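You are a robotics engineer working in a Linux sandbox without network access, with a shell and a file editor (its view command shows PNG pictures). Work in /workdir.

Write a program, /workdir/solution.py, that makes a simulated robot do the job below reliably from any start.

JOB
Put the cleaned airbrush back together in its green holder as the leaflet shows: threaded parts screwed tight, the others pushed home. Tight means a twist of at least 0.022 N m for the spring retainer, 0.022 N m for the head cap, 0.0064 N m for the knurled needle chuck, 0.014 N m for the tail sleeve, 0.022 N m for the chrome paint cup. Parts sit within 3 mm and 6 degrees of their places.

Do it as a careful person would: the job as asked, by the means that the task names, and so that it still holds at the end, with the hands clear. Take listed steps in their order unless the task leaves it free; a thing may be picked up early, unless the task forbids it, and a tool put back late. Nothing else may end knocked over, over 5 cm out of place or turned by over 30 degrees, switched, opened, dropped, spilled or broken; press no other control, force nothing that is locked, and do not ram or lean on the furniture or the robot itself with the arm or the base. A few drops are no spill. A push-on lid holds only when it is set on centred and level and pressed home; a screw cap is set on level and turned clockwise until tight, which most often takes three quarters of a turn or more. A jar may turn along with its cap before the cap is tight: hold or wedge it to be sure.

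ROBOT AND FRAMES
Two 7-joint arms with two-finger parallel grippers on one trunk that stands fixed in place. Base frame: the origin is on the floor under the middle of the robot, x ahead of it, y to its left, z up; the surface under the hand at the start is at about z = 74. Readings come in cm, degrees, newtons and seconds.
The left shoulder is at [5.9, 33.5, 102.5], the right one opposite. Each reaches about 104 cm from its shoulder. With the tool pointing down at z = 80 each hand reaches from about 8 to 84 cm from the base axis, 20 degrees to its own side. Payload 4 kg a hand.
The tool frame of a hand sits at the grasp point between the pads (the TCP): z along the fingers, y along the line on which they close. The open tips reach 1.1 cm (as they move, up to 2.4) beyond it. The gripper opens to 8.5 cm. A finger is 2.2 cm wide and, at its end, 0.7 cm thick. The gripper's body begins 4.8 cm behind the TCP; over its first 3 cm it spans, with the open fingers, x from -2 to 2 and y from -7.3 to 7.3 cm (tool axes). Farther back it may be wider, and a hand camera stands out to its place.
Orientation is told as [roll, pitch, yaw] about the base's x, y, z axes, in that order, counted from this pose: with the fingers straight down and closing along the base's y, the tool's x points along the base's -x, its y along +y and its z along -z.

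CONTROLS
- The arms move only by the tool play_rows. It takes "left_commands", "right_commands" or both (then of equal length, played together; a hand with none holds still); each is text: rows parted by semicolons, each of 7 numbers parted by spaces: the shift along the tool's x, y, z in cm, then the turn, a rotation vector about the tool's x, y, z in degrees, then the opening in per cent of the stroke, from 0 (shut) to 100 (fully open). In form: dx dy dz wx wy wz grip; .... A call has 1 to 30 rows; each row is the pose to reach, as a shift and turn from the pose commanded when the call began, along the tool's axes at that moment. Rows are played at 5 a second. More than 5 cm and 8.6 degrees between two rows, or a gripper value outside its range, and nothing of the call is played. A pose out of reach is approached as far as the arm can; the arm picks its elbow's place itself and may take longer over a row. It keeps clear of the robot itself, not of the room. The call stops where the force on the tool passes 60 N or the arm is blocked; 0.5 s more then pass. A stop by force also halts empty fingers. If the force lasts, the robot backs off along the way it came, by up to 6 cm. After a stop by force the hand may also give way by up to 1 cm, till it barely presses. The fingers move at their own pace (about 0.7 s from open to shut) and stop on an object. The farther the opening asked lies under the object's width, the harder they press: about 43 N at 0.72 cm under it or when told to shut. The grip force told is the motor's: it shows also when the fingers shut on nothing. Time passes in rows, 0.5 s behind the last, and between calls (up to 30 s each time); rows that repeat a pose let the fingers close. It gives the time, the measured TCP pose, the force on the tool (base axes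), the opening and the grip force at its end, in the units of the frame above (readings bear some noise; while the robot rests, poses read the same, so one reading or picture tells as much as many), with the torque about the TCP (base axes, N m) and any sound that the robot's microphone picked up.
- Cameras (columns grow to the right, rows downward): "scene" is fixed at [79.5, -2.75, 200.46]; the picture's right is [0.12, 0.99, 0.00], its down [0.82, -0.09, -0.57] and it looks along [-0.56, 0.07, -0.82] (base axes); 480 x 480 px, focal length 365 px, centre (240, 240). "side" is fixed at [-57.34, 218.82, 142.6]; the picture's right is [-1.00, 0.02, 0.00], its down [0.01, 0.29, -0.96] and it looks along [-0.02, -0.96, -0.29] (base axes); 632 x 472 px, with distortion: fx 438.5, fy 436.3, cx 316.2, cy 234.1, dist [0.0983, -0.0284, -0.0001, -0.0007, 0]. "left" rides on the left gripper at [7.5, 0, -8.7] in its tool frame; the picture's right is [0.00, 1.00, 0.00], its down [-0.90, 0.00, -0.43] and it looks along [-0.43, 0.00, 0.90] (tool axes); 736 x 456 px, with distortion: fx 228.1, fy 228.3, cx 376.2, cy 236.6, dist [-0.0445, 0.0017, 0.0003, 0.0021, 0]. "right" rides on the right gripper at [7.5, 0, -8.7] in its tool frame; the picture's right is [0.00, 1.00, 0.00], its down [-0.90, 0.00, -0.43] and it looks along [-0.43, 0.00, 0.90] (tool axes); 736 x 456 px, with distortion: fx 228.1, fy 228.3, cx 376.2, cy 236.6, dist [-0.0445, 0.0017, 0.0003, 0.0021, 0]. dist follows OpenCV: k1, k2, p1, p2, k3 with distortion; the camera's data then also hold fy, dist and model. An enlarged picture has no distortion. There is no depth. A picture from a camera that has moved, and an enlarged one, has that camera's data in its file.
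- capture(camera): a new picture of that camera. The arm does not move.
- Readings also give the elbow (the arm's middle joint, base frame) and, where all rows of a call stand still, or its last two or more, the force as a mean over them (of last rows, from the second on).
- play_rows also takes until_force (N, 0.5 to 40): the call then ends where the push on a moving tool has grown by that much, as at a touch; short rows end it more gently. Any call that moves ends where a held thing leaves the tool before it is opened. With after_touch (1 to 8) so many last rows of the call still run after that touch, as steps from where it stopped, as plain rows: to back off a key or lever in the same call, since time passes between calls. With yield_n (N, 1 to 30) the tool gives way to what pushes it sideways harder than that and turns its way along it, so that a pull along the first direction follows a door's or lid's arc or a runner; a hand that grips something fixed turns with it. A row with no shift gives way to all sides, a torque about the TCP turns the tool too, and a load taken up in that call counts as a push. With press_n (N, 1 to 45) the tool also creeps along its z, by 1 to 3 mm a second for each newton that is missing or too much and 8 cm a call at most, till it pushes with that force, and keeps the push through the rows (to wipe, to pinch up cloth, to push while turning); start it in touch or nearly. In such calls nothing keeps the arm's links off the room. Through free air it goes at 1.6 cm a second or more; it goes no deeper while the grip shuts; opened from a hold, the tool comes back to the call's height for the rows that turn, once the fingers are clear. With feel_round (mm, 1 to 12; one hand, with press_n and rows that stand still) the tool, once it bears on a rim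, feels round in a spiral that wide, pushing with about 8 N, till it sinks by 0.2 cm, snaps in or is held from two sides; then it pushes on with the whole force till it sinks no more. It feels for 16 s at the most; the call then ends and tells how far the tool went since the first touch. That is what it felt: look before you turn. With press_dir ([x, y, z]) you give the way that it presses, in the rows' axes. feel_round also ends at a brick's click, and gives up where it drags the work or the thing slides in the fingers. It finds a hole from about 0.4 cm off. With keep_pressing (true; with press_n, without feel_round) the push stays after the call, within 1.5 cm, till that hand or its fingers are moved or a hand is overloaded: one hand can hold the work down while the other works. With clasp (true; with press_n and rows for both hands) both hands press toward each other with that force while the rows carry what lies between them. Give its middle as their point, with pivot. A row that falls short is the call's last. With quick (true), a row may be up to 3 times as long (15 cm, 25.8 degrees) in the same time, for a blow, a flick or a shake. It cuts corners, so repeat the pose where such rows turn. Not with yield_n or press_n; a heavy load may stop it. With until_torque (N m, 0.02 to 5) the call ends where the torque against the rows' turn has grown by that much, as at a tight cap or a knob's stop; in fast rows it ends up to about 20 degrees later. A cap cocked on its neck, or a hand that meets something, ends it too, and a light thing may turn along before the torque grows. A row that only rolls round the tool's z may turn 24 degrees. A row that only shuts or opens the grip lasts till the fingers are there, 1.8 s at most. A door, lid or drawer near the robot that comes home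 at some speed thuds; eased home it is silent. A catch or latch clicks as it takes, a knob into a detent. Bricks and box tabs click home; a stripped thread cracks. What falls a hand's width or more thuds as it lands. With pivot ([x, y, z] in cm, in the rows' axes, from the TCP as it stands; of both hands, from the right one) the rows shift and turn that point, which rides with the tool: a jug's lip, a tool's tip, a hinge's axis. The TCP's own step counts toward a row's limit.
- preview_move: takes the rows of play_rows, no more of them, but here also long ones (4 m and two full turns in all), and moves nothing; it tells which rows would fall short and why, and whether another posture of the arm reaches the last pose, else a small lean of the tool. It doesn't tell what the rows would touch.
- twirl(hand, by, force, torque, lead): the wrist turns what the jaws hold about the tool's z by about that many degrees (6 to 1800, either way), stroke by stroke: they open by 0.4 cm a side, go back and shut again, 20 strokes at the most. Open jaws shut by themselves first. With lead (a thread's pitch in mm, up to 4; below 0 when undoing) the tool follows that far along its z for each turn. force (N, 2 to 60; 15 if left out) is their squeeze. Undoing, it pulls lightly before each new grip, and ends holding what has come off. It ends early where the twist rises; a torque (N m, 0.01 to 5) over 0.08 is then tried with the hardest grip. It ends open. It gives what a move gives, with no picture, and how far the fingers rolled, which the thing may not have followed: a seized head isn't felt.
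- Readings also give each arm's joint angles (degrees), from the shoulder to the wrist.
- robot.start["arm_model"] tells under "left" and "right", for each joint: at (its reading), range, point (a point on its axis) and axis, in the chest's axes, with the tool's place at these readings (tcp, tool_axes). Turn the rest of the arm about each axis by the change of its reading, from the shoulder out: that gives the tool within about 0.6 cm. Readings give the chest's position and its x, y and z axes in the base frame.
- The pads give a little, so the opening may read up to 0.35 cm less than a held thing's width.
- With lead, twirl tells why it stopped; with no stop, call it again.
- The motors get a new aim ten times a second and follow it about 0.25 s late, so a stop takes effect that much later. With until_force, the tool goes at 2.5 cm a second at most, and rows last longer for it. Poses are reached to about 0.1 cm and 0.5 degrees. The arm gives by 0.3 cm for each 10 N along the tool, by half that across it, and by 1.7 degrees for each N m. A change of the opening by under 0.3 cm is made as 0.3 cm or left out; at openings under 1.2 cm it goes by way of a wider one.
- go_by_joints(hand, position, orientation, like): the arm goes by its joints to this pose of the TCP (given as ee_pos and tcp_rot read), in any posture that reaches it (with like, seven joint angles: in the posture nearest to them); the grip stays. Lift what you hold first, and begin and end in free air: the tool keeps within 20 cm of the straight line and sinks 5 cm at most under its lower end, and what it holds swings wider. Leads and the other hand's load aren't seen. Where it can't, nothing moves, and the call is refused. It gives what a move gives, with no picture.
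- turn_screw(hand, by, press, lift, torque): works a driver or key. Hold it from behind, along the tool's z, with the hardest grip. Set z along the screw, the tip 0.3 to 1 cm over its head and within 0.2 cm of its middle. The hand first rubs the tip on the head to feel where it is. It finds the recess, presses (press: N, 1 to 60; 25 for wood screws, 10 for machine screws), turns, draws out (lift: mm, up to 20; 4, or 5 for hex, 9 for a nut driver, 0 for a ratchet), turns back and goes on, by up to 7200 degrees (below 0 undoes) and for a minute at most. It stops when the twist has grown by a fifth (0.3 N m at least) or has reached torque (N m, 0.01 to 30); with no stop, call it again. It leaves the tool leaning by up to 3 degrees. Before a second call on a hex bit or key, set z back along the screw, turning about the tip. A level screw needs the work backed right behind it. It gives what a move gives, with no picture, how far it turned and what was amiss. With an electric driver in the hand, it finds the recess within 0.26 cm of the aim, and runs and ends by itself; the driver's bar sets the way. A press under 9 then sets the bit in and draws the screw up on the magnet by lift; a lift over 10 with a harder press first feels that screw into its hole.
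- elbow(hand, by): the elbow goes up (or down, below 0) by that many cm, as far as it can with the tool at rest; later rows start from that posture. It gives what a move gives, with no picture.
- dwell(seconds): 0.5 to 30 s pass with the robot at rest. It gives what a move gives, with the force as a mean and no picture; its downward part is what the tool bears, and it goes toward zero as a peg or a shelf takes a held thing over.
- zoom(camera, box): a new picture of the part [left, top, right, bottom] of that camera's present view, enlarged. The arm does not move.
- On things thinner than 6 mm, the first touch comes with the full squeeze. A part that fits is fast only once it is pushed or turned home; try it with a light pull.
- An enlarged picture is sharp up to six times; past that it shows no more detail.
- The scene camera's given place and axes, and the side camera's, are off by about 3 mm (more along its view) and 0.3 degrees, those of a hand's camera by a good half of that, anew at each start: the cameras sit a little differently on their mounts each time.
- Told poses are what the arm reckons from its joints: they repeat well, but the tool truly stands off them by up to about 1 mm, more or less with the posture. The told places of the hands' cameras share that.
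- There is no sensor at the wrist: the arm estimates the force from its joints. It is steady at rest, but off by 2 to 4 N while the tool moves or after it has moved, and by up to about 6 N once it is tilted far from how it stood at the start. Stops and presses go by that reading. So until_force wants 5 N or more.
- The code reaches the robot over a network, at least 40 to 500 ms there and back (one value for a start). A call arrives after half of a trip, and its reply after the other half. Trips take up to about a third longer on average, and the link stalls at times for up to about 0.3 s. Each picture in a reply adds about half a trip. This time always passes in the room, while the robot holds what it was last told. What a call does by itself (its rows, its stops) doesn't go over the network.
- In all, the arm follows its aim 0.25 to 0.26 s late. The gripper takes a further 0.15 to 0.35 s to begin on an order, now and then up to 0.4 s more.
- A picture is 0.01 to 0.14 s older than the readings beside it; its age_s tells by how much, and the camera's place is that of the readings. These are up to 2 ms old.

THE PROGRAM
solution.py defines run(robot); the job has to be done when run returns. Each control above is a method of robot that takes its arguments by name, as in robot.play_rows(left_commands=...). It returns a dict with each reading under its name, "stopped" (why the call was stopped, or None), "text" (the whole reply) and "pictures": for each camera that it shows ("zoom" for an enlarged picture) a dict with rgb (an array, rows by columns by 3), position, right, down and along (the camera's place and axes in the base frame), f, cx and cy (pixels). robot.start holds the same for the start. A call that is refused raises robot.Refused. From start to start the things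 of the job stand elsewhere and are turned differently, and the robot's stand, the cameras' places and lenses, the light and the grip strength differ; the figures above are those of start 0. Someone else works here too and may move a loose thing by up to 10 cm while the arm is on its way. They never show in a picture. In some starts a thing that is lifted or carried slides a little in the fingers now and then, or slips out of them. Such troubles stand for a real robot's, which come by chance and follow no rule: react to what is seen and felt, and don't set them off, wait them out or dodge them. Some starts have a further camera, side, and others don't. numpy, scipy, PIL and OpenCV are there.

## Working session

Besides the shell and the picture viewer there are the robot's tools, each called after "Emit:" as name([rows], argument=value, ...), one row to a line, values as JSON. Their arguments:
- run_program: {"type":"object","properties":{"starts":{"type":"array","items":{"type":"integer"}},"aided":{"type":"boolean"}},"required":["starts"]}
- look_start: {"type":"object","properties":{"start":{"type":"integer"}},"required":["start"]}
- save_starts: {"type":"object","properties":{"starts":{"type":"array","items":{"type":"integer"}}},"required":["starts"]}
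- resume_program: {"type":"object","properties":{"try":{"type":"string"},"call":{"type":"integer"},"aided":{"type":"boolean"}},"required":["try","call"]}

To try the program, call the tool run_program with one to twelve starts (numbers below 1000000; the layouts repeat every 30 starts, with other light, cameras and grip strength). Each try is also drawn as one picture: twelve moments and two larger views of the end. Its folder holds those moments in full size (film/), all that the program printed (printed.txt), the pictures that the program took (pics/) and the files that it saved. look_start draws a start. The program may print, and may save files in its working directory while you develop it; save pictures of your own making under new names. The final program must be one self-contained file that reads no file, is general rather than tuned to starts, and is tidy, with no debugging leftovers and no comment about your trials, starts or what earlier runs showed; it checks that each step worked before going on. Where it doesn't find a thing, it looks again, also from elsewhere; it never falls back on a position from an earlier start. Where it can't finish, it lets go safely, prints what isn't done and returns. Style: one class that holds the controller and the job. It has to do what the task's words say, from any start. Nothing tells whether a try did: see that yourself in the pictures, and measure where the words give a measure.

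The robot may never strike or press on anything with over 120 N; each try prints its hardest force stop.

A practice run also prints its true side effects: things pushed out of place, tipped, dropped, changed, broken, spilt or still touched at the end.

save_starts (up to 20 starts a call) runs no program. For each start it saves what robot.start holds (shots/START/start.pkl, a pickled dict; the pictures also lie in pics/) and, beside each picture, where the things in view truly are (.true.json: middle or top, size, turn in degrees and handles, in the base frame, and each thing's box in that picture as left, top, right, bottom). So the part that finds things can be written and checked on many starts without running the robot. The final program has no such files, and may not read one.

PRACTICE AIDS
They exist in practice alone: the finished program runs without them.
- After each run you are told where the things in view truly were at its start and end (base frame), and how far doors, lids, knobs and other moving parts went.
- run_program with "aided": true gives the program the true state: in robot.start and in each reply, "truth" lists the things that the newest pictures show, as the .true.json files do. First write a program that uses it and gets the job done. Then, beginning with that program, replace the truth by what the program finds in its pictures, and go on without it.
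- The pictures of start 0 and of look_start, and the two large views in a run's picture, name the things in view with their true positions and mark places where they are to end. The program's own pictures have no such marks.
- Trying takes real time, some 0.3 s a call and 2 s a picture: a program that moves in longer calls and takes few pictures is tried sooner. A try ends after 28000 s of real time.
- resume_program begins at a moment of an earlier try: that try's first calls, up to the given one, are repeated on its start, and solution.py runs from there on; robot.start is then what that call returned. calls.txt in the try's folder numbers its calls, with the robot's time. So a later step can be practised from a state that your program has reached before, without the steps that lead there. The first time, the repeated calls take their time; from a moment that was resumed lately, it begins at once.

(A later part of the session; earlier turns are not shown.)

```bash
cd /workdir; ls; ls src dev runs | head -120; wc -l src/* dev/*.py
```

```text
__pycache__
dev
pics
runs
shots
solution.py
src
start0
v
dev:
consts.py
dbg.py
e1.py
k1.py
k2.py
kin.py
lib.py
mk.sh
mont.py
off.py
truth.py
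x.py

runs:
002_start1
003_start0
004_start0
005_start7
006_start7
007_start7
008_start7
009_start7
010_start7
011_start7
012_start7
013_start7
014_start7
015_start7
016_start7
017_start7
018_start7
019_start7
020_start7
021_start7
022_start7
023_start7
024_start7
025_start7
026_start7
027_start7
028_start7
029_start7
030_start7
031_start7
032_start7
033_start7
034_start7
035_start7
036_start7
037_start7
038_start7
039_start7
040_start7
041_start7
042_start7
043_start7

src:
00_head.py
05_shapes.py
10_motion.py
20_vision.py
   51 src/00_head.py
   73 src/05_shapes.py
  237 src/10_motion.py
   95 src/20_vision.py
    2 dev/consts.py
   31 dev/dbg.py
   10 dev/e1.py
    8 dev/k1.py
    9 dev/k2.py
   24 dev/kin.py
   78 dev/lib.py
   15 dev/mont.py
   14 dev/off.py
   14 dev/truth.py
   41 dev/x.py
  702 total
```

```bash
cd /workdir; cat src/00_head.py src/05_shapes.py src/10_motion.py
```

```text
"""Puts the airbrush back together in its holder, in the order of the leaflet.

Lengths are in cm, angles in degrees and forces in N; places are in the base
frame unless a name or comment says otherwise.
"""
import warnings

import cv2
import numpy as np
from scipy import ndimage, optimize
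from scipy.spatial.transform import Rotation

X, Y, Z = np.eye(3)
HANDS = ("left", "right")
OTHER = {"left": "right", "right": "left"}
SIDE = {"left": 1, "right": -1}
TOOL_DOWN = np.diag([-1.0, 1.0, -1.0])
STROKE = 8.5
ELBOW_ROOM = 60
CAMERA_AT = np.array([7.5, 0.0, -8.7])
CAMERA_AXES = np.array([[0.0, 1.0, 0.0], [-0.9026, 0.0, -0.4305], [-0.4305, 0.0, 0.9026]]).T


class Trouble(Exception):
    """A step did not work out."""


def unit(v):
    v = np.asarray(v, float)
    return v / np.linalg.norm(v)


def turn(axis, degrees):
    return Rotation.from_rotvec(unit(axis) * degrees, degrees=True).as_matrix()


def frame(z, x):
    """The axes whose z is the one given and whose x lies nearest to the one given."""
    z = unit(z)
    x = unit(np.asarray(x, float) - z * np.dot(x, z))
    return np.stack([x, np.cross(z, x), z], axis=1)


def angle_between(a, b):
    return float(np.degrees(np.arccos(np.clip(unit(a) @ unit(b), -1, 1))))


def tip_reach(width):
    """How far the finger tips stand beyond the TCP at this opening."""
    return np.sqrt(5.7 ** 2 - (width / 2 - 0.535) ** 2) - 3.28


# ------------------------------------------------------------------------ shapes
# A model is a list of pieces in a thing's own axes. A turned piece is given by
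# its section, as (height, radius) corners; a block by its middle and its size.

def turned(section, at=(0, 0, 0), along=Z, drawn=True):
    section = np.array(section, float)
    low = section[:, 0].min()
    solid = np.zeros((int(np.ptp(section[:, 0]) * 100) + 3, int(section[:, 1].max() * 100) + 3), np.uint8)
    cv2.fillPoly(solid, [np.round((section - [low, 0])[:, ::-1] * 100 + [0, 1]).astype(np.int32)], 1)
    solid = cv2.erode(solid, np.ones((3, 3), np.uint8), borderType=cv2.BORDER_REPLICATE)
    axes = frame(along, X if abs(along[0]) < 0.9 else Y)
    return dict(section=section, solid=solid, low=low, at=np.array(at, float), axes=axes, drawn=drawn)


def block(at, size, drawn=True):
    return dict(half=np.array(size) / 2, at=np.array(at, float), axes=np.eye(3), drawn=drawn)


def placed(model, at, axes=np.eye(3), drawn=True):
    """The model as it stands in a wider frame."""
    return [dict(piece, at=at + axes @ piece["at"], axes=axes @ piece["axes"], drawn=piece["drawn"] and drawn)
            for piece in model]


def inside(piece, points):
    local = (points - piece["at"]) @ piece["axes"]
    if "half" in piece:
        return np.all(np.abs(local) < piece["half"] - 0.015, axis=-1)
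    rows, columns = piece["solid"].shape
    row = np.clip(np.round((local[..., 2] - piece["low"]) * 100 + 1), 0, rows - 1).astype(int)
    column = np.minimum(np.round(np.hypot(local[..., 0], local[..., 1]) * 100), columns - 1).astype(int)
    return piece["solid"][row, column] > 0


def dotted(start, end, spacing):
    count = int(round(np.linalg.norm(end - start) / spacing))
    shares = (np.arange(count)[:, None] + 0.5) / max(count, 1)
    return start + (end - start) * shares, np.tile(end - start, (count, 1))


def piece_edges(piece, eye, spacing):
    """Points on the rims and outlines of a piece, and the ways they run."""
    lines, axes = [], piece["axes"]
    if "half" in piece:
        for k in range(3):
            for signs in ((1, 1, 1), (1, 1, -1), (1, -1, 1), (1, -1, -1)):
                end = piece["half"] * np.roll(signs, k)
                lines.append(dotted(end * np.roll((-1, 1, 1), k), end, spacing))
    else:
        axes = frame(axes[:, 2], eye - piece["at"] + 1e-4)
        aside, _, above = (eye - piece["at"]) @ axes
        section = piece["section"]
        for (h0, r0), (h1, r1) in zip(section, section[1:]):
            cosine = (r0 + (r1 - r0) / (h1 - h0) * (above - h0)) / aside if h1 > h0 else 1
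            for sine in np.sqrt(max(0, 1 - cosine ** 2)) * np.array([-1, 1]) if abs(cosine) < 0.97 else []:
                lines.append(dotted(np.array([r0 * cosine, r0 * sine, h0]), np.array([r1 * cosine, r1 * sine, h1]), spacing))
        for before, (h, r), after in zip(section, section[1:], section[2:]):
            if r > 0 and angle_between(np.array([h, r]) - before, after - [h, r]) > 20:
                t = np.linspace(0, 2 * np.pi, max(8, int(2 * np.pi * r / spacing)), endpoint=False)
                lines.append((np.c_[r * np.cos(t), r * np.sin(t), np.full_like(t, h)], np.c_[-np.sin(t), np.cos(t), 0 * t]))
    points, ways = (np.concatenate(column) for column in zip(*lines))
    return piece["at"] + points @ axes.T, ways @ axes.T / np.linalg.norm(ways, axis=1, keepdims=True)


def visible_edges(model, eye, spacing):
    edges = [piece_edges(piece, eye, spacing) for piece in model if piece["drawn"]]
    points, ways = (np.concatenate(column) for column in zip(*edges))
    sight = (eye - points) / np.linalg.norm(eye - points, axis=1, keepdims=True)
    probes = points[:, None] + sight[:, None] * np.geomspace(0.04, 7, 36)[:, None]
    seen = ~np.any([inside(piece, probes).any(axis=1) for piece in model], axis=0)
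    return points[seen], ways[seen]


class AirbrushJob:
    """The two arms, their cameras and the steps of the job."""

    def __init__(self, robot):
        self.robot = robot
        self.now = robot.start
        self.aim = {h: self.pose(h) for h in HANDS}
        self.opening = {h: min(STROKE, self.width(h)) for h in HANDS}
        self.mount = {h: np.zeros(6) for h in HANDS}
        self.lens = {h: robot.start["pictures"][h] for h in HANDS}
        self.arm = {h: self.arm_sizes(h) for h in HANDS}
        self.sounds = []

    # ------------------------------------------------------------------ readings

    def call(self, control, **arguments):
        reply = getattr(self.robot, control)(**arguments)
        if "left_ee_pos" in reply:
            self.now = reply
        self.sounds += [line for line in reply["text"].splitlines() if line.startswith("heard")]
        return reply

    def pose(self, hand):
        rotation = Rotation.from_euler("xyz", self.now[hand + "_tcp_rot"], degrees=True)
        return np.array(self.now[hand + "_ee_pos"], float), rotation.as_matrix() @ TOOL_DOWN

    def width(self, hand):
        return self.now[hand + "_width"]

    def force(self, hand):
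        return np.array(self.now.get(hand + "_mean force", self.now[hand + "_wrist_force"]), float)

    # ------------------------------------------------------------------ postures

    def arm_sizes(self, hand):
        model = self.robot.start["arm_model"][hand]
        points = np.array(model["point"]) + self.robot.start["chest position"]
        tcp = np.array(model["tcp"]) + self.robot.start["chest position"]
        lengths = np.linalg.norm([points[3] - points[1], points[5] - points[3], tcp - points[5]], axis=1)
        tool = self.link_axes(hand, model["at"])[-1].T @ np.array(model["tool_axes"]).T
        return dict(shoulder=points[1], lengths=lengths, range=np.array(model["range"]), tool=np.round(tool))

    @staticmethod
    def link_axes(hand, joints):
        """The axes of the upper arm, the forearm and the hand."""
        q = np.array(joints, float) * [-SIDE[hand], 1, SIDE[hand], 1, SIDE[hand], 1, SIDE[hand]]
        upper = Rotation.from_euler("ZYZ", q[:3], degrees=True).as_matrix()
        fore = upper @ turn(Y, q[3])
        return upper, fore, fore @ Rotation.from_euler("ZYZ", q[4:], degrees=True).as_matrix()

    def arm_points(self, hand, joints):
        """Elbow, wrist and TCP, and the tool's axes."""
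        arm, links = self.arm[hand], self.link_axes(hand, joints)
        steps = [axes[:, 2] * length for axes, length in zip(links, arm["lengths"])]
        return arm["shoulder"] + np.cumsum(steps, axis=0), links[-1] @ arm["tool"]

    def postures(self, hand, place, axes):
        """Joint angles that reach a pose with the elbow high and the wrist bent back, each with a cost.

        With the wrist bent back, a level hand has its camera on top in the middle of the last joint's range.
        """
        arm, side = self.arm[hand], SIDE[hand]
        upper, fore, tool = arm["lengths"]
        line = place - axes[:, 2] * tool - arm["shoulder"]
        span = np.linalg.norm(line)
        cosine = (span ** 2 - upper ** 2 - fore ** 2) / (2 * upper * fore)
        if abs(cosine) > 0.97:
            return []
        along = (span ** 2 + upper ** 2 - fore ** 2) / (2 * span)
        high = frame(line, Z)[:, 0] * np.sqrt(upper ** 2 - along ** 2)
        found = []
        for swivel in range(-60, 61, 5):
            elbow = unit(line) * along + turn(line, swivel) @ high
            if (arm["shoulder"] + elbow)[2] < 100 or side * (arm["shoulder"] + elbow)[1] > ELBOW_ROOM:
                continue
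            first = frame(elbow, line - elbow)
            second = first @ turn(Y, np.degrees(np.arccos(cosine)))
            wrist = self.zyz(second.T @ axes @ arm["tool"].T) * [1, -1, 1] + [180, 0, 180]
            q = np.r_[self.zyz(first), np.degrees(np.arccos(cosine)), wrist]
            q = (q * [-side, 1, side, 1, side, 1, side] + 180) % 360 - 180
            margin = np.minimum(q - arm["range"][:, 0], arm["range"][:, 1] - q)
            if margin.min() > 1 and q[4] > 0:
                cost = (swivel / 40) ** 2 + np.sum(np.maximum(0, 1 - margin / 35) ** 2) * 4 + max(0, 1 + q[5] / 25) * 2
                found.append((cost, q))
        return found

    @staticmethod
    def zyz(m):
        return np.degrees([np.arctan2(m[1, 2], m[0, 2]), np.arccos(np.clip(m[2, 2], -1, 1)), np.arctan2(m[2, 1], -m[2, 0])])

    def joints(self, hand):
        return np.array(self.now[hand + "_joint angles"], float)

    def best_posture(self, hand, place, axes, roll=0):
        """The cheapest posture, with room to roll the tool that far either way."""
        options = [(cost + np.abs(q - self.joints(hand)).max() / 300, tuple(q))
                   for cost, q in self.postures(hand, place, axes) if abs(q[6]) + roll < 172]
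        return min(options) if options else (np.inf, None)

    # -------------------------------------------------------------------- moving

    def play(self, hand, poses, opening=None, **options):
        """Plays poses given in the base frame. Tells whether a touch or twist ended them."""
        if opening is not None:
            self.opening[hand] = float(np.clip(opening, 0, STROKE))
        for first in range(0, len(poses), 30):
            (place, axes), batch = self.aim[hand], poses[first:first + 30]
            rows = [[*(axes.T @ (p - place)), *Rotation.from_matrix(axes.T @ r).as_rotvec(degrees=True),
                     self.opening[hand] / STROKE * 100] for p, r in batch]
            text = ";".join(" ".join(f"{value:.4f}" for value in row) for row in rows)
            reply = self.call("play_rows", **{hand + "_commands": text}, **options)
            short = f"{hand} hand out of reach" in reply["text"]
            if short or reply["stopped"] or "press_n" in options:
                self.aim[hand] = self.pose(hand)
            else:
                self.aim[hand] = batch[-1]
            if short:
                raise Trouble(f"the {hand} hand can't reach its aim")
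            if reply["stopped"]:
                if "as was asked" not in reply["stopped"]:
                    raise Trouble(reply["stopped"])
                return True
        return False

    def move(self, hand, place=None, axes=None, opening=None, step=3.0, swing=8.0, rest=0, **options):
        """A straight move with at most step and swing a row, then rows at rest."""
        start, start_axes = self.aim[hand]
        place = start if place is None else np.array(place, float)
        axes = start_axes if axes is None else axes
        rotation = Rotation.from_matrix(start_axes.T @ axes).as_rotvec(degrees=True)
        count = int(np.ceil(max(np.linalg.norm(place - start) / step, np.linalg.norm(rotation) / swing, 1e-6)))
        shares = list(np.arange(1, count + 1) / count) + [1.0] * rest
        poses = [(start + (place - start) * s, start_axes @ Rotation.from_rotvec(rotation * s, degrees=True).as_matrix())
                 for s in shares]
        return self.play(hand, poses, opening, **options)

    def settle(self, hand, place, axes=None, within=0.03, step=1.0):
        """Goes to a pose in free air and trims the aim till the readings agree with it."""
        place = np.array(place, float)
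        axes = self.aim[hand][1] if axes is None else axes
        self.move(hand, place, axes, step=step, rest=2)
        for _ in range(7):
            at, at_axes = self.pose(hand)
            slant = Rotation.from_matrix(axes @ at_axes.T)
            if np.linalg.norm(place - at) <= within and np.degrees(slant.magnitude()) < 0.35:
                break
            aim, aim_axes = self.aim[hand]
            self.move(hand, aim + 0.7 * (place - at), Rotation.from_rotvec(slant.as_rotvec() * 0.7).as_matrix() @ aim_axes, rest=2)

    def hop(self, hand, posture, pose=None):
        """One move by the joints into a posture."""
        points, axes = self.arm_points(hand, posture)
        place, axes = pose or (points[2], axes)
        with warnings.catch_warnings():
            warnings.simplefilter("ignore")
            angles = Rotation.from_matrix(axes @ TOOL_DOWN).as_euler("xyz", degrees=True)
        try:
            reply = self.call("go_by_joints", hand=hand, position=place.tolist(), orientation=angles.tolist(),
                              like=[float(q) for q in posture])
        except self.robot.Refused as refusal:
            raise Trouble(str(refusal))
        self.aim[hand] = self.pose(hand) if reply["stopped"] else (place, axes)
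        if reply["stopped"]:
            raise Trouble(reply["stopped"])

    def travel(self, hand, place, axes, roll=0, splits=2):
        """Goes through free air by the joints, by way of the middle where the tool would sag or stray."""
        place = np.array(place, float)
        posture = self.best_posture(hand, place, axes, roll)[1]
        if posture is None:
            raise Trouble(f"no posture of the {hand} arm reaches {np.round(place)}")
        (start, start_axes), here = self.pose(hand), self.joints(hand)
        shares = np.linspace(0, 1, 9)[:, None]
        path = np.array([self.arm_points(hand, q)[0][2] for q in here + (posture - here) * shares])
        stray = np.linalg.norm(path - start - (place - start) * shares, axis=1).max()
        if splits and (stray > 12 or path[:, 2].min() < min(start[2], place[2]) - 2.5):
            halfway = self.arm_points(hand, (here + posture) / 2)[1]
            self.travel(hand, (start + place) / 2, halfway, splits=splits - 1)
            self.travel(hand, place, axes, roll, splits - 1)
        else:
            self.hop(hand, posture, (place, axes))

    def bend_wrist_back(self, hand):
        """Straightens the wrist high above the table and bends it the other way."""
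        place, axes = np.array([36.0, 24.0 * SIDE[hand], 104.0]), TOOL_DOWN
        back = np.array(self.best_posture(hand, place, axes)[1])
        ahead = back * [1, 1, 1, 1, 1, -1, 1] - [0, 0, 0, 0, 180, 0, 180]
        ahead[6] = np.clip((ahead[6] + 180) % 360 - 180, -165, 165)
        if self.joints(hand)[5] > 0:
            self.hop(hand, ahead)
            self.hop(hand, np.r_[ahead[:5], 25, ahead[6]])
            self.hop(hand, np.r_[back[:5], -25, back[6]])
        self.hop(hand, back, (place, axes))

    def set_opening(self, hand, opening):
        self.move(hand, opening=opening)

    # ------------------------------------------------------------------- cameras

    def mounted(self, hand, place, axes, mount=None):
        """A hand camera's told place and axes, corrected for how it sits on its mount."""
        mount = self.mount[hand] if mount is None else mount
        return place + axes @ mount[:3], axes @ Rotation.from_rotvec(mount[3:], degrees=True).as_matrix()

    def as_view(self, hand, picture):
        told = np.array(picture["position"], float), frame(picture["along"], picture["right"])
        place, axes = self.mounted(hand, *told)
        return dict(rgb=picture["rgb"], place=place, axes=axes, told=told, dist=picture.get("dist"),
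                    focal=np.array([picture["f"], picture.get("fy", picture["f"])]),
                    centre=np.array([picture["cx"], picture["cy"]]))

    @staticmethod
    def project(view, points):
        local = (np.asarray(points, float) - view["place"]) @ view["axes"]
        flat = local[..., :2] / np.maximum(local[..., 2:], 1e-3)
        if view["dist"] is not None:
            k1, k2, p1, p2, k3 = view["dist"]
            x, y = flat[..., 0], flat[..., 1]
            r2 = x * x + y * y
            radial = 1 + r2 * (k1 + r2 * (k2 + r2 * k3))
            flat = np.stack([x * radial + 2 * p1 * x * y + p2 * (r2 + 2 * x * x),
                             y * radial + p1 * (r2 + 2 * y * y) + 2 * p2 * x * y], axis=-1)
        return flat * view["focal"] + view["centre"]

    def look(self, hand, point=None, times=6.0):
        """A picture of a hand's camera: the whole, or enlarged around a point."""
        if point is None:
            return self.as_view(hand, self.call("capture", camera=hand)["pictures"][hand])
        place, axes = self.pose(hand)
        lens = dict(self.lens[hand], position=place + axes @ CAMERA_AT,
                    right=axes @ CAMERA_AXES[:, 0], along=axes @ CAMERA_AXES[:, 2])
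        size = np.array(lens["rgb"].shape[1::-1])
        half = size / times / 2
        middle = np.clip(self.project(self.as_view(hand, lens), point), half, size - half)
        box = [int(round(value)) for value in (*(middle - half), *(middle + half))]
        return self.as_view(hand, self.call("zoom", camera=hand, box=box)["pictures"]["zoom"])
```

```bash
cd /workdir; cat src/20_vision.py; cat dev/mk.sh dev/consts.py dev/dbg.py dev/x.py dev/off.py dev/truth.py dev/mont.py
```

```text
    @staticmethod
    def edge_map(view, blur):
        """How clear an edge is at each pixel, and which way it runs (as a doubled angle)."""
        key = ("edges", blur)
        if key not in view:
            picture = cv2.GaussianBlur(np.sqrt(view["rgb"].astype(np.float32) + 30) * 22, (0, 0), blur)
            gx, gy = (cv2.Sobel(picture, cv2.CV_32F, *order, scale=1 / 8) for order in ((1, 0), (0, 1)))
            xx, xy, yy = (gx * gx).sum(axis=2), (gx * gy).sum(axis=2), (gy * gy).sum(axis=2)
            energy = xx + yy
            floor = 6 * np.quantile(energy[::4, ::4], 0.3) + 0.5 / blur ** 2
            scale = 0.5 * energy + cv2.GaussianBlur(energy, (0, 0), 1.5 * blur) * 0.8 + floor
            view[key] = np.dstack([(xx - yy) / scale, 2 * xy / scale])
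        return view[key]

    def drawing(self, view, model, pixels=4.0):
        """The model's edges that a view should show: points, and their doubled angles in the picture."""
        middle = np.mean([piece["at"] for piece in model if piece["drawn"]], axis=0)
        spacing = pixels * np.linalg.norm(middle - view["place"]) / view["focal"][0]
        points, ways = visible_edges(model, view["place"], spacing)
        spots = self.project(view, points)
        runs = self.project(view, points + 0.01 * ways) - spots
        lengths = np.linalg.norm(runs, axis=1)
        within = np.all((spots > 0) & (spots < view["rgb"].shape[1::-1]), axis=1) & (lengths > 1e-6)
        angles = 2 * np.arctan2(runs[within, 0], -runs[within, 1])
        weights = lengths[within] / max(lengths[within].sum(), 1e-6)
        return points[within], np.c_[np.cos(angles), np.sin(angles)] * weights[:, None]

    def agreement(self, view, spots, angles, blur):
        """How well the picture's edges agree with drawn ones: near 1 at best, about 0 by chance."""
        flat = spots.reshape(-1, max(spots.shape[-2], 1), 2).astype(np.float32)
        if not flat.size:
            return np.zeros(spots.shape[:-2])
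        found = np.concatenate([cv2.remap(self.edge_map(view, blur), flat[k:k + 20000], None, cv2.INTER_LINEAR)
                                for k in range(0, len(flat), 20000)])
        return (found.reshape(len(flat), -1) @ angles.ravel().astype(np.float32)).reshape(spots.shape[:-2])

    def sweep(self, views, model, at, shifts, blur):
        """The model's agreement with the views at each of these small shifts from where it stands."""
        total = np.zeros(len(shifts))
        for view in views:
            points, angles = self.drawing(view, model + view.get("hiding", []), 2.5 * blur)
            moves = (self.project(view, at + shifts) - self.project(view, at)) / blur
            low = np.floor(moves.min(axis=0))
            grid = np.stack(np.meshgrid(*(np.arange(a, b + 2) for a, b in zip(low, moves.max(axis=0)))), axis=-1)
            scores = self.agreement(view, self.project(view, points) + grid[:, :, None] * blur, angles, blur)
            total += ndimage.map_coordinates(scores, (moves - low).T[::-1], order=1)
        return total / len(views)

    def fit(self, views, model, at, axes, shifts, turns=(), blur=2.0):
        """Finds a model near a pose. Gives its place, its axes and how well it agrees with the views.

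        shifts are the ways in which it may stand off, each as long as it may be off; turns are
        rotation vectors in degrees, about its own origin, likewise.
        """
        shifts, turns = np.reshape(shifts, (-1, 3)), np.reshape(turns, (-1, 3))
        pixel = min(np.linalg.norm(at - view["place"]) / view["focal"][0] for view in views)
        size = max(0.5, *(np.linalg.norm(piece["at"]) + np.abs(piece.get("section", piece.get("half"))).max()
                          for piece in model if piece["drawn"]))
        steps = np.r_[pixel / np.linalg.norm(shifts, axis=1), np.degrees(pixel / size) / np.linalg.norm(turns, axis=1)]

        def lattice(ways, steps):
            spans = [np.linspace(-1, 1, 2 * int(np.clip(1 / step, 1, 60)) + 1) for step in steps]
            return np.stack(np.meshgrid(*spans), axis=-1).reshape(-1, len(ways)) @ ways if spans else np.zeros((1, 3))

        options, offsets = [], lattice(shifts, steps[:len(shifts)] * blur * (1 if len(shifts) < 3 else 1.3))
        for rotation in lattice(turns, steps[len(shifts):] * blur * 2.5):
            tried = Rotation.from_rotvec(rotation, degrees=True).as_matrix() @ axes
            scores = self.sweep(views, placed(model, at, tried), at, offsets, blur)
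            options.append((scores.max(), at + offsets[scores.argmax()], tried))
        _, at, axes = max(options, key=lambda option: option[0])
        moves = np.r_[np.c_[shifts, 0 * shifts], np.c_[0 * turns, turns]] * steps[:, None]
        for fine in (blur, blur * 0.55):
            at, axes, score = self.polish(views, model, at, axes, moves * fine, fine)
        return at, axes, score

    def polish(self, views, model, at, axes, moves, blur):
        """Climbs to the best agreement; moves are shifts and turns of about the blur's width."""
        drawings = [self.drawing(view, placed(model, at, axes) + view.get("hiding", []), 2 * blur) for view in views]

        def pose(amounts):
            move = amounts @ moves
            return at + move[:3], Rotation.from_rotvec(move[3:], degrees=True).as_matrix()

        def mismatch(amounts):
            place, rotation = pose(amounts)
            return -np.mean([self.agreement(view, self.project(view, place + (points - at) @ rotation.T), angles, blur)
                             for view, (points, angles) in zip(views, drawings)])

        count = len(moves)
        simplex = np.r_[np.zeros((1, count)), np.eye(count)]
        best = optimize.minimize(mismatch, simplex[0], method="Nelder-Mead",
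                                 options=dict(initial_simplex=simplex, xatol=0.05, fatol=1e-4))
        place, rotation = pose(best.x)
        return place, rotation @ axes, -best.fun
#!/bin/bash
cd /workdir; cat src/[0-8]*.py dev/consts.py dev/dbg.py "$@" > solution.py; python3 -m py_compile solution.py
ARM_MODEL = {'left': {'at': [41.68, 21.5, -6.81, 81.43, 2.57, 77.18, 131.4], 'range': [[-175.0, 175.0], [-126.0, 126.0], [-175.0, 175.0], [2.0, 145.0], [-175.0, 175.0], [-117.0, 117.0], [-175.0, 175.0]], 'point': [[6.0, 33.0, -12.84], [6.36, 33.4, 0.0], [12.54, 28.75, 19.57], [17.83, 23.2, 39.17], [30.8, 7.53, 34.59], [37.62, -0.23, 32.24], [37.62, -0.25, 15.5]], 'axis': [[0.0, 0.0, -1.0], [0.6649, 0.7469, 0.0], [0.2738, -0.2437, 0.9304], [0.7426, 0.6683, -0.0435], [0.6452, -0.7313, -0.2214], [0.7499, 0.6615, 0.0003], [0.0006, -0.0003, -1.0]], 'slides': [False, False, False, False, False, False, False], 'tcp': [37.63, -0.25, 1.29], 'tool_axes': [[-1.0, -0.0003, -0.0006], [-0.0003, 1.0, -0.0003], [0.0006, -0.0003, -1.0]]}, 'right': {'at': [39.15, 34.6, 81.74, 90.43, -34.27, 84.91, -135.67], 'range': [[-175.0, 175.0], [-126.0, 126.0], [-175.0, 175.0], [2.0, 145.0], [-175.0, 175.0], [-117.0, 117.0], [-175.0, 175.0]], 'point': [[6.0, -33.0, -12.84], [6.34, -33.42, 0.0], [16.01, -26.37, 17.32], [25.62, -18.43, 34.27], [40.83, -32.52, 32.09], [48.4, -39.87, 31.16], [48.4, -39.89, 14.41]], 'axis': [[0.0, 0.0, 1.0], [-0.6314, 0.7755, 0.0], [-0.4404, -0.3586, -0.8231], [0.5409, 0.6257, -0.562], [-0.7132, 0.6954, 0.0878], [0.698, 0.7161, -0.0013], [0.0002, 0.0017, 1.0]], 'slides': [False, False, False, False, False, False, False], 'tcp': [48.4, -39.91, 0.21], 'tool_axes': [[-1.0, -0.0011, 0.0002], [-0.0011, 1.0, -0.0017], [-0.0002, -0.0017, -1.0]]}}
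LENS = {'f': 228.1, 'fy': 228.3, 'cx': 376.2, 'cy': 236.6, 'dist': [-0.0445, 0.0017, 0.0003, 0.0021, 0.0]}

import pickle, sys, types
np.set_printoptions(precision=2, suppress=True, linewidth=200)
_START = pickle.load(open('/workdir/shots/7/start.pkl', 'rb')) if False else None
class Dev(AirbrushJob):
    ncall = 0
    def __init__(s, robot):
        if 'arm_model' not in robot.start: robot.start['arm_model'] = ARM_MODEL
        robot.start.setdefault('pictures', {})
        for h in HANDS:
            if h not in robot.start['pictures']:
                robot.start['pictures'][h] = dict(LENS, rgb=np.zeros((456, 736, 3), np.uint8))
        s.truth = {}
        super().__init__(robot)
    def call(s, control, **kw):
        r = super().call(control, **kw); s.ncall += 1
        for t in r.get('truth', []): s.truth[t['name']] = t
        if control not in ('zoom', 'capture'):
            out = [l for l in r['text'].split('\n') if l and not l.startswith(('t:', 'left_', 'right_', 'chest', 'left joints allow', 'right joints allow', 'stops so far')) and 'as was asked' not in l]
            if out: print('   >>', s.ncall, ' | '.join(out)[:300])
        return r
    def say(s, h, tag='', q=False):
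        L = s.now; print(tag, '#%d' % s.ncall, h[0], L[h + '_ee_pos'], 'F', np.round(s.force(h), 1), 'T', L[h + '_ft_torque'], 'w', L[h + '_width'], round(L[h + '_finger_force']), *([L[h + '_tcp_rot'], np.round(L[h + '_joint angles'])] if q else []))
    def shot(s, h, P, times=6, name=None):
        v = s.look(h, P, times)
        if name:
            cv2.imwrite(name + '.png', v['rgb'][:, :, ::-1]); pickle.dump((v, dict(s.truth), {k: s.pose(k) for k in HANDS}), open(name + '.pkl', 'wb'))
        return v
    def tr(s, *names):
        for n, t in s.truth.items():
            if any(k in n for k in names): print('      true', n, t['centre'], t['yaw'], t['tilt'])
L, R = 'left', 'right'
T4 = turn(X, -4); D = T4 @ Y; HOLE = np.array([33, -12.74, 82.5]) - Z * 0.12; W = frame(D, Z)
def leave(j, h=R, d=D, op=2.0, back=4):
    j.move(h, j.pose(h)[0]); j.set_opening(h, op); j.move(h, j.aim[h][0] - d * back, step=1); j.move(h, j.aim[h][0] - d * 3 + Z * 12)
def pick(j, name, xy, top, hold, dia, h=R, grip=0):
    A = frame(-Z, -SIDE[h] * Y); z = top - hold + tip_reach(dia)
    j.travel(h, [*xy, 97], A); j.move(h, [*xy, z + 4], opening=dia + 1.2)
    j.settle(h, [*xy, z]); j.shot(h, [*xy, top - 1], 6, name + '_pick'); j.set_opening(h, grip); j.say(h, 'gripped')
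    j.move(h, [*xy, z + 3], step=0.5); j.say(h, 'lifted'); j.shot(h, [*xy, top + 1], 6, name + '_held'); j.move(h, [*xy, 97]); j.tr(name)
def bring(j, name, P, h=R, A=W, at=HOLE):
    d = A[:, 2]
    j.travel(h, [max(P[0], 35), P[1] - d[1] * 5, 95], A, 80); j.move(h, P - d * 2 + Z * 3); j.settle(h, P, A); j.say(h, 'in line')
    j.shot(h, at, 6, name + '_w'); j.shot(OTHER[h], at, 4, name + '_s'); j.tr(name)
def creep(j, name, n, step=0.25, limit=18, h=R, d=D):
    f0 = j.force(h) @ d
    for k in range(n):
        j.move(h, j.aim[h][0] + d * step, step=0.1, rest=2); j.say(h, '%.2f' % (step * k + step))
        if f0 - j.force(h) @ d > limit: break
    j.shot(OTHER[h], j.pose(h)[0] + d * 3, 4, name + '_in'); j.tr(name)
def roll_of(j, h, A): return np.degrees(np.arctan2(*(j.pose(h)[1][:, 0] @ A)[[1, 0]]))
def screw(j, name, n, force, torque, h=R, A=W, at=HOLE - D, lead=0.7, more=0, shots=True):
    for k in range(n):
        j.aim[h] = j.pose(h)
        j.move(h, None, turn(A[:, 2], -30) @ A, opening=j.width(h), swing=20, rest=1)
        t0 = j.now['t']; r = j.call('twirl', hand=h, by=60, force=force, torque=torque, lead=lead)
        t = [t for n_, t in j.truth.items() if name in n_][0]
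        print('   ', k, 'dt %.1f' % (r['t'] - t0), 'roll %.0f' % roll_of(j, h, A), r[h + '_ee_pos'], r[h + '_width'], t['centre'], t['yaw'])
        if shots: j.shot(OTHER[h], at, 6, f'{name}{k:02d}')
        if 'stopped' in r['text']:
            if not more: break
            more -= 1
    j.aim[h] = j.pose(h); j.opening[h] = j.width(h)
FRONT = np.array([33, -5.25, 82.05]); WF = frame(-Y, Z)
def unsteady(j, h):
    j.set_opening(h, 3); j.move(h, j.aim[h][0] + Z * 4, step=1); j.move(h, j.aim[h][0] + Z * 10); j.travel(h, [40, 25 * SIDE[h], 100], frame(-Z, -SIDE[h] * Y))
def steady(j, h):
    j.travel(h, [33, -9.3, 97], frame(-Z, -SIDE[h] * Y)); j.move(h, [33, -9.3, 88], opening=3); j.settle(h, [33, -9.3, 83.9]); j.set_opening(h, 0); j.say(h, 'steady')
WR = frame(Y, Z)
def steady2(j, h, S):
    P = np.array([S[0], S[1] + 0.5, 83.9])
    j.travel(h, [*P[:2], 97], frame(-Z, -SIDE[h] * Y)); j.move(h, P + Z * 4, opening=3); j.settle(h, P); j.set_opening(h, 0); j.say(h, 'steady', 1)
import glob, os, sys
os.chdir('/workdir'); sys.path.insert(0, 'dev')
exec(''.join(open(f).read() for f in sorted(glob.glob('src/[0-8]*.py')) + ['dev/consts.py', 'dev/dbg.py']))
from mont import mont
J = Dev(types.SimpleNamespace(start=pickle.load(open('shots/0/start.pkl', 'rb'))))
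def load(f): return pickle.load(open(f + '.pkl', 'rb'))
def ray(v, px): return unit(v['axes'] @ np.r_[(np.array(px, float) - v['centre']) / v['focal'], 1])
def circles(v, base, axis, prof, scale=2, box=None, col=(0, 0, 255)):
    im = cv2.resize(v['rgb'][:, :, ::-1], None, fx=scale, fy=scale, interpolation=cv2.INTER_CUBIC); A = frame(axis, [0.3, 0.5, 0.81])
    t = np.radians(np.arange(0, 360, 10))
    for h, r in prof:
        for p in J.project(v, np.array(base) + A[:, 2] * h + r * (np.outer(np.cos(t), A[:, 0]) + np.outer(np.sin(t), A[:, 1]))):
            cv2.circle(im, tuple(int(round((x + .5) * scale - .5)) for x in p), 1, col, -1)
    return im if box is None else im[box[1] * scale:box[3] * scale, box[0] * scale:box[2] * scale]
import json,glob,numpy as np
def truth(s):
    T={}
    for f in glob.glob(f'/workdir/shots/{s}/pics/*.true.json'):
        for t in json.load(open(f))['things']: T[t['name']]=t
    return T
if __name__=='__main__':
  import pickle
  for s in range(20):
    T=truth(s); st=pickle.load(open(f'/workdir/shots/{s}/start.pkl','rb'))
    print(s, list(st['pictures']), st['left_ee_pos'], st['right_ee_pos'])
    for n in ['airbrush board','airbrush holder','bare airbrush barrel','chrome paint cup','paint cup lid','long needle','trigger button','head cap','airbrush leaflet']:
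        if n in T: t=T[n]; print('    ',n[-8:],t['centre'],t['yaw'],t['tilt'],t['foot_top_z'], t['size'] if 'board' in n else '',end=';')
    print(); print('     other',[(n,T[n]['centre']) for n in T if not any(k in n for k in ['airbrush','needle','spring','trigger','nozzle','head cap','tail','paint cup'])])
import sys, cv2, numpy as np
def mont(files, out, cols, scale=1.0, label=True):
    ims=[cv2.imread(f) if isinstance(f,str) else f for f in files]
    ims=[cv2.resize(i,None,fx=scale,fy=scale,interpolation=cv2.INTER_AREA if scale<1 else cv2.INTER_CUBIC) for i in ims]
    h=max(i.shape[0] for i in ims); w=max(i.shape[1] for i in ims); rows=(len(ims)+cols-1)//cols
    M=np.zeros((rows*h,cols*w,3),np.uint8)
    for k,i in enumerate(ims):
        y,x=k//cols*h,k%cols*w
        M[y:y+i.shape[0],x:x+i.shape[1]]=i
        if label and isinstance(files[k],str):
            t='/'.join(p for p in files[k].split('/')[-3:] if p not in('pics','runs','shots'))
            cv2.putText(M,t,(x+3,y+12),0,0.42,(0,0,0),3); cv2.putText(M,t,(x+3,y+12),0,0.42,(0,255,255),1)
    cv2.imwrite(out,M)
if __name__=='__main__':
    mont(sys.argv[4:],sys.argv[1],int(sys.argv[2]),float(sys.argv[3]))
```

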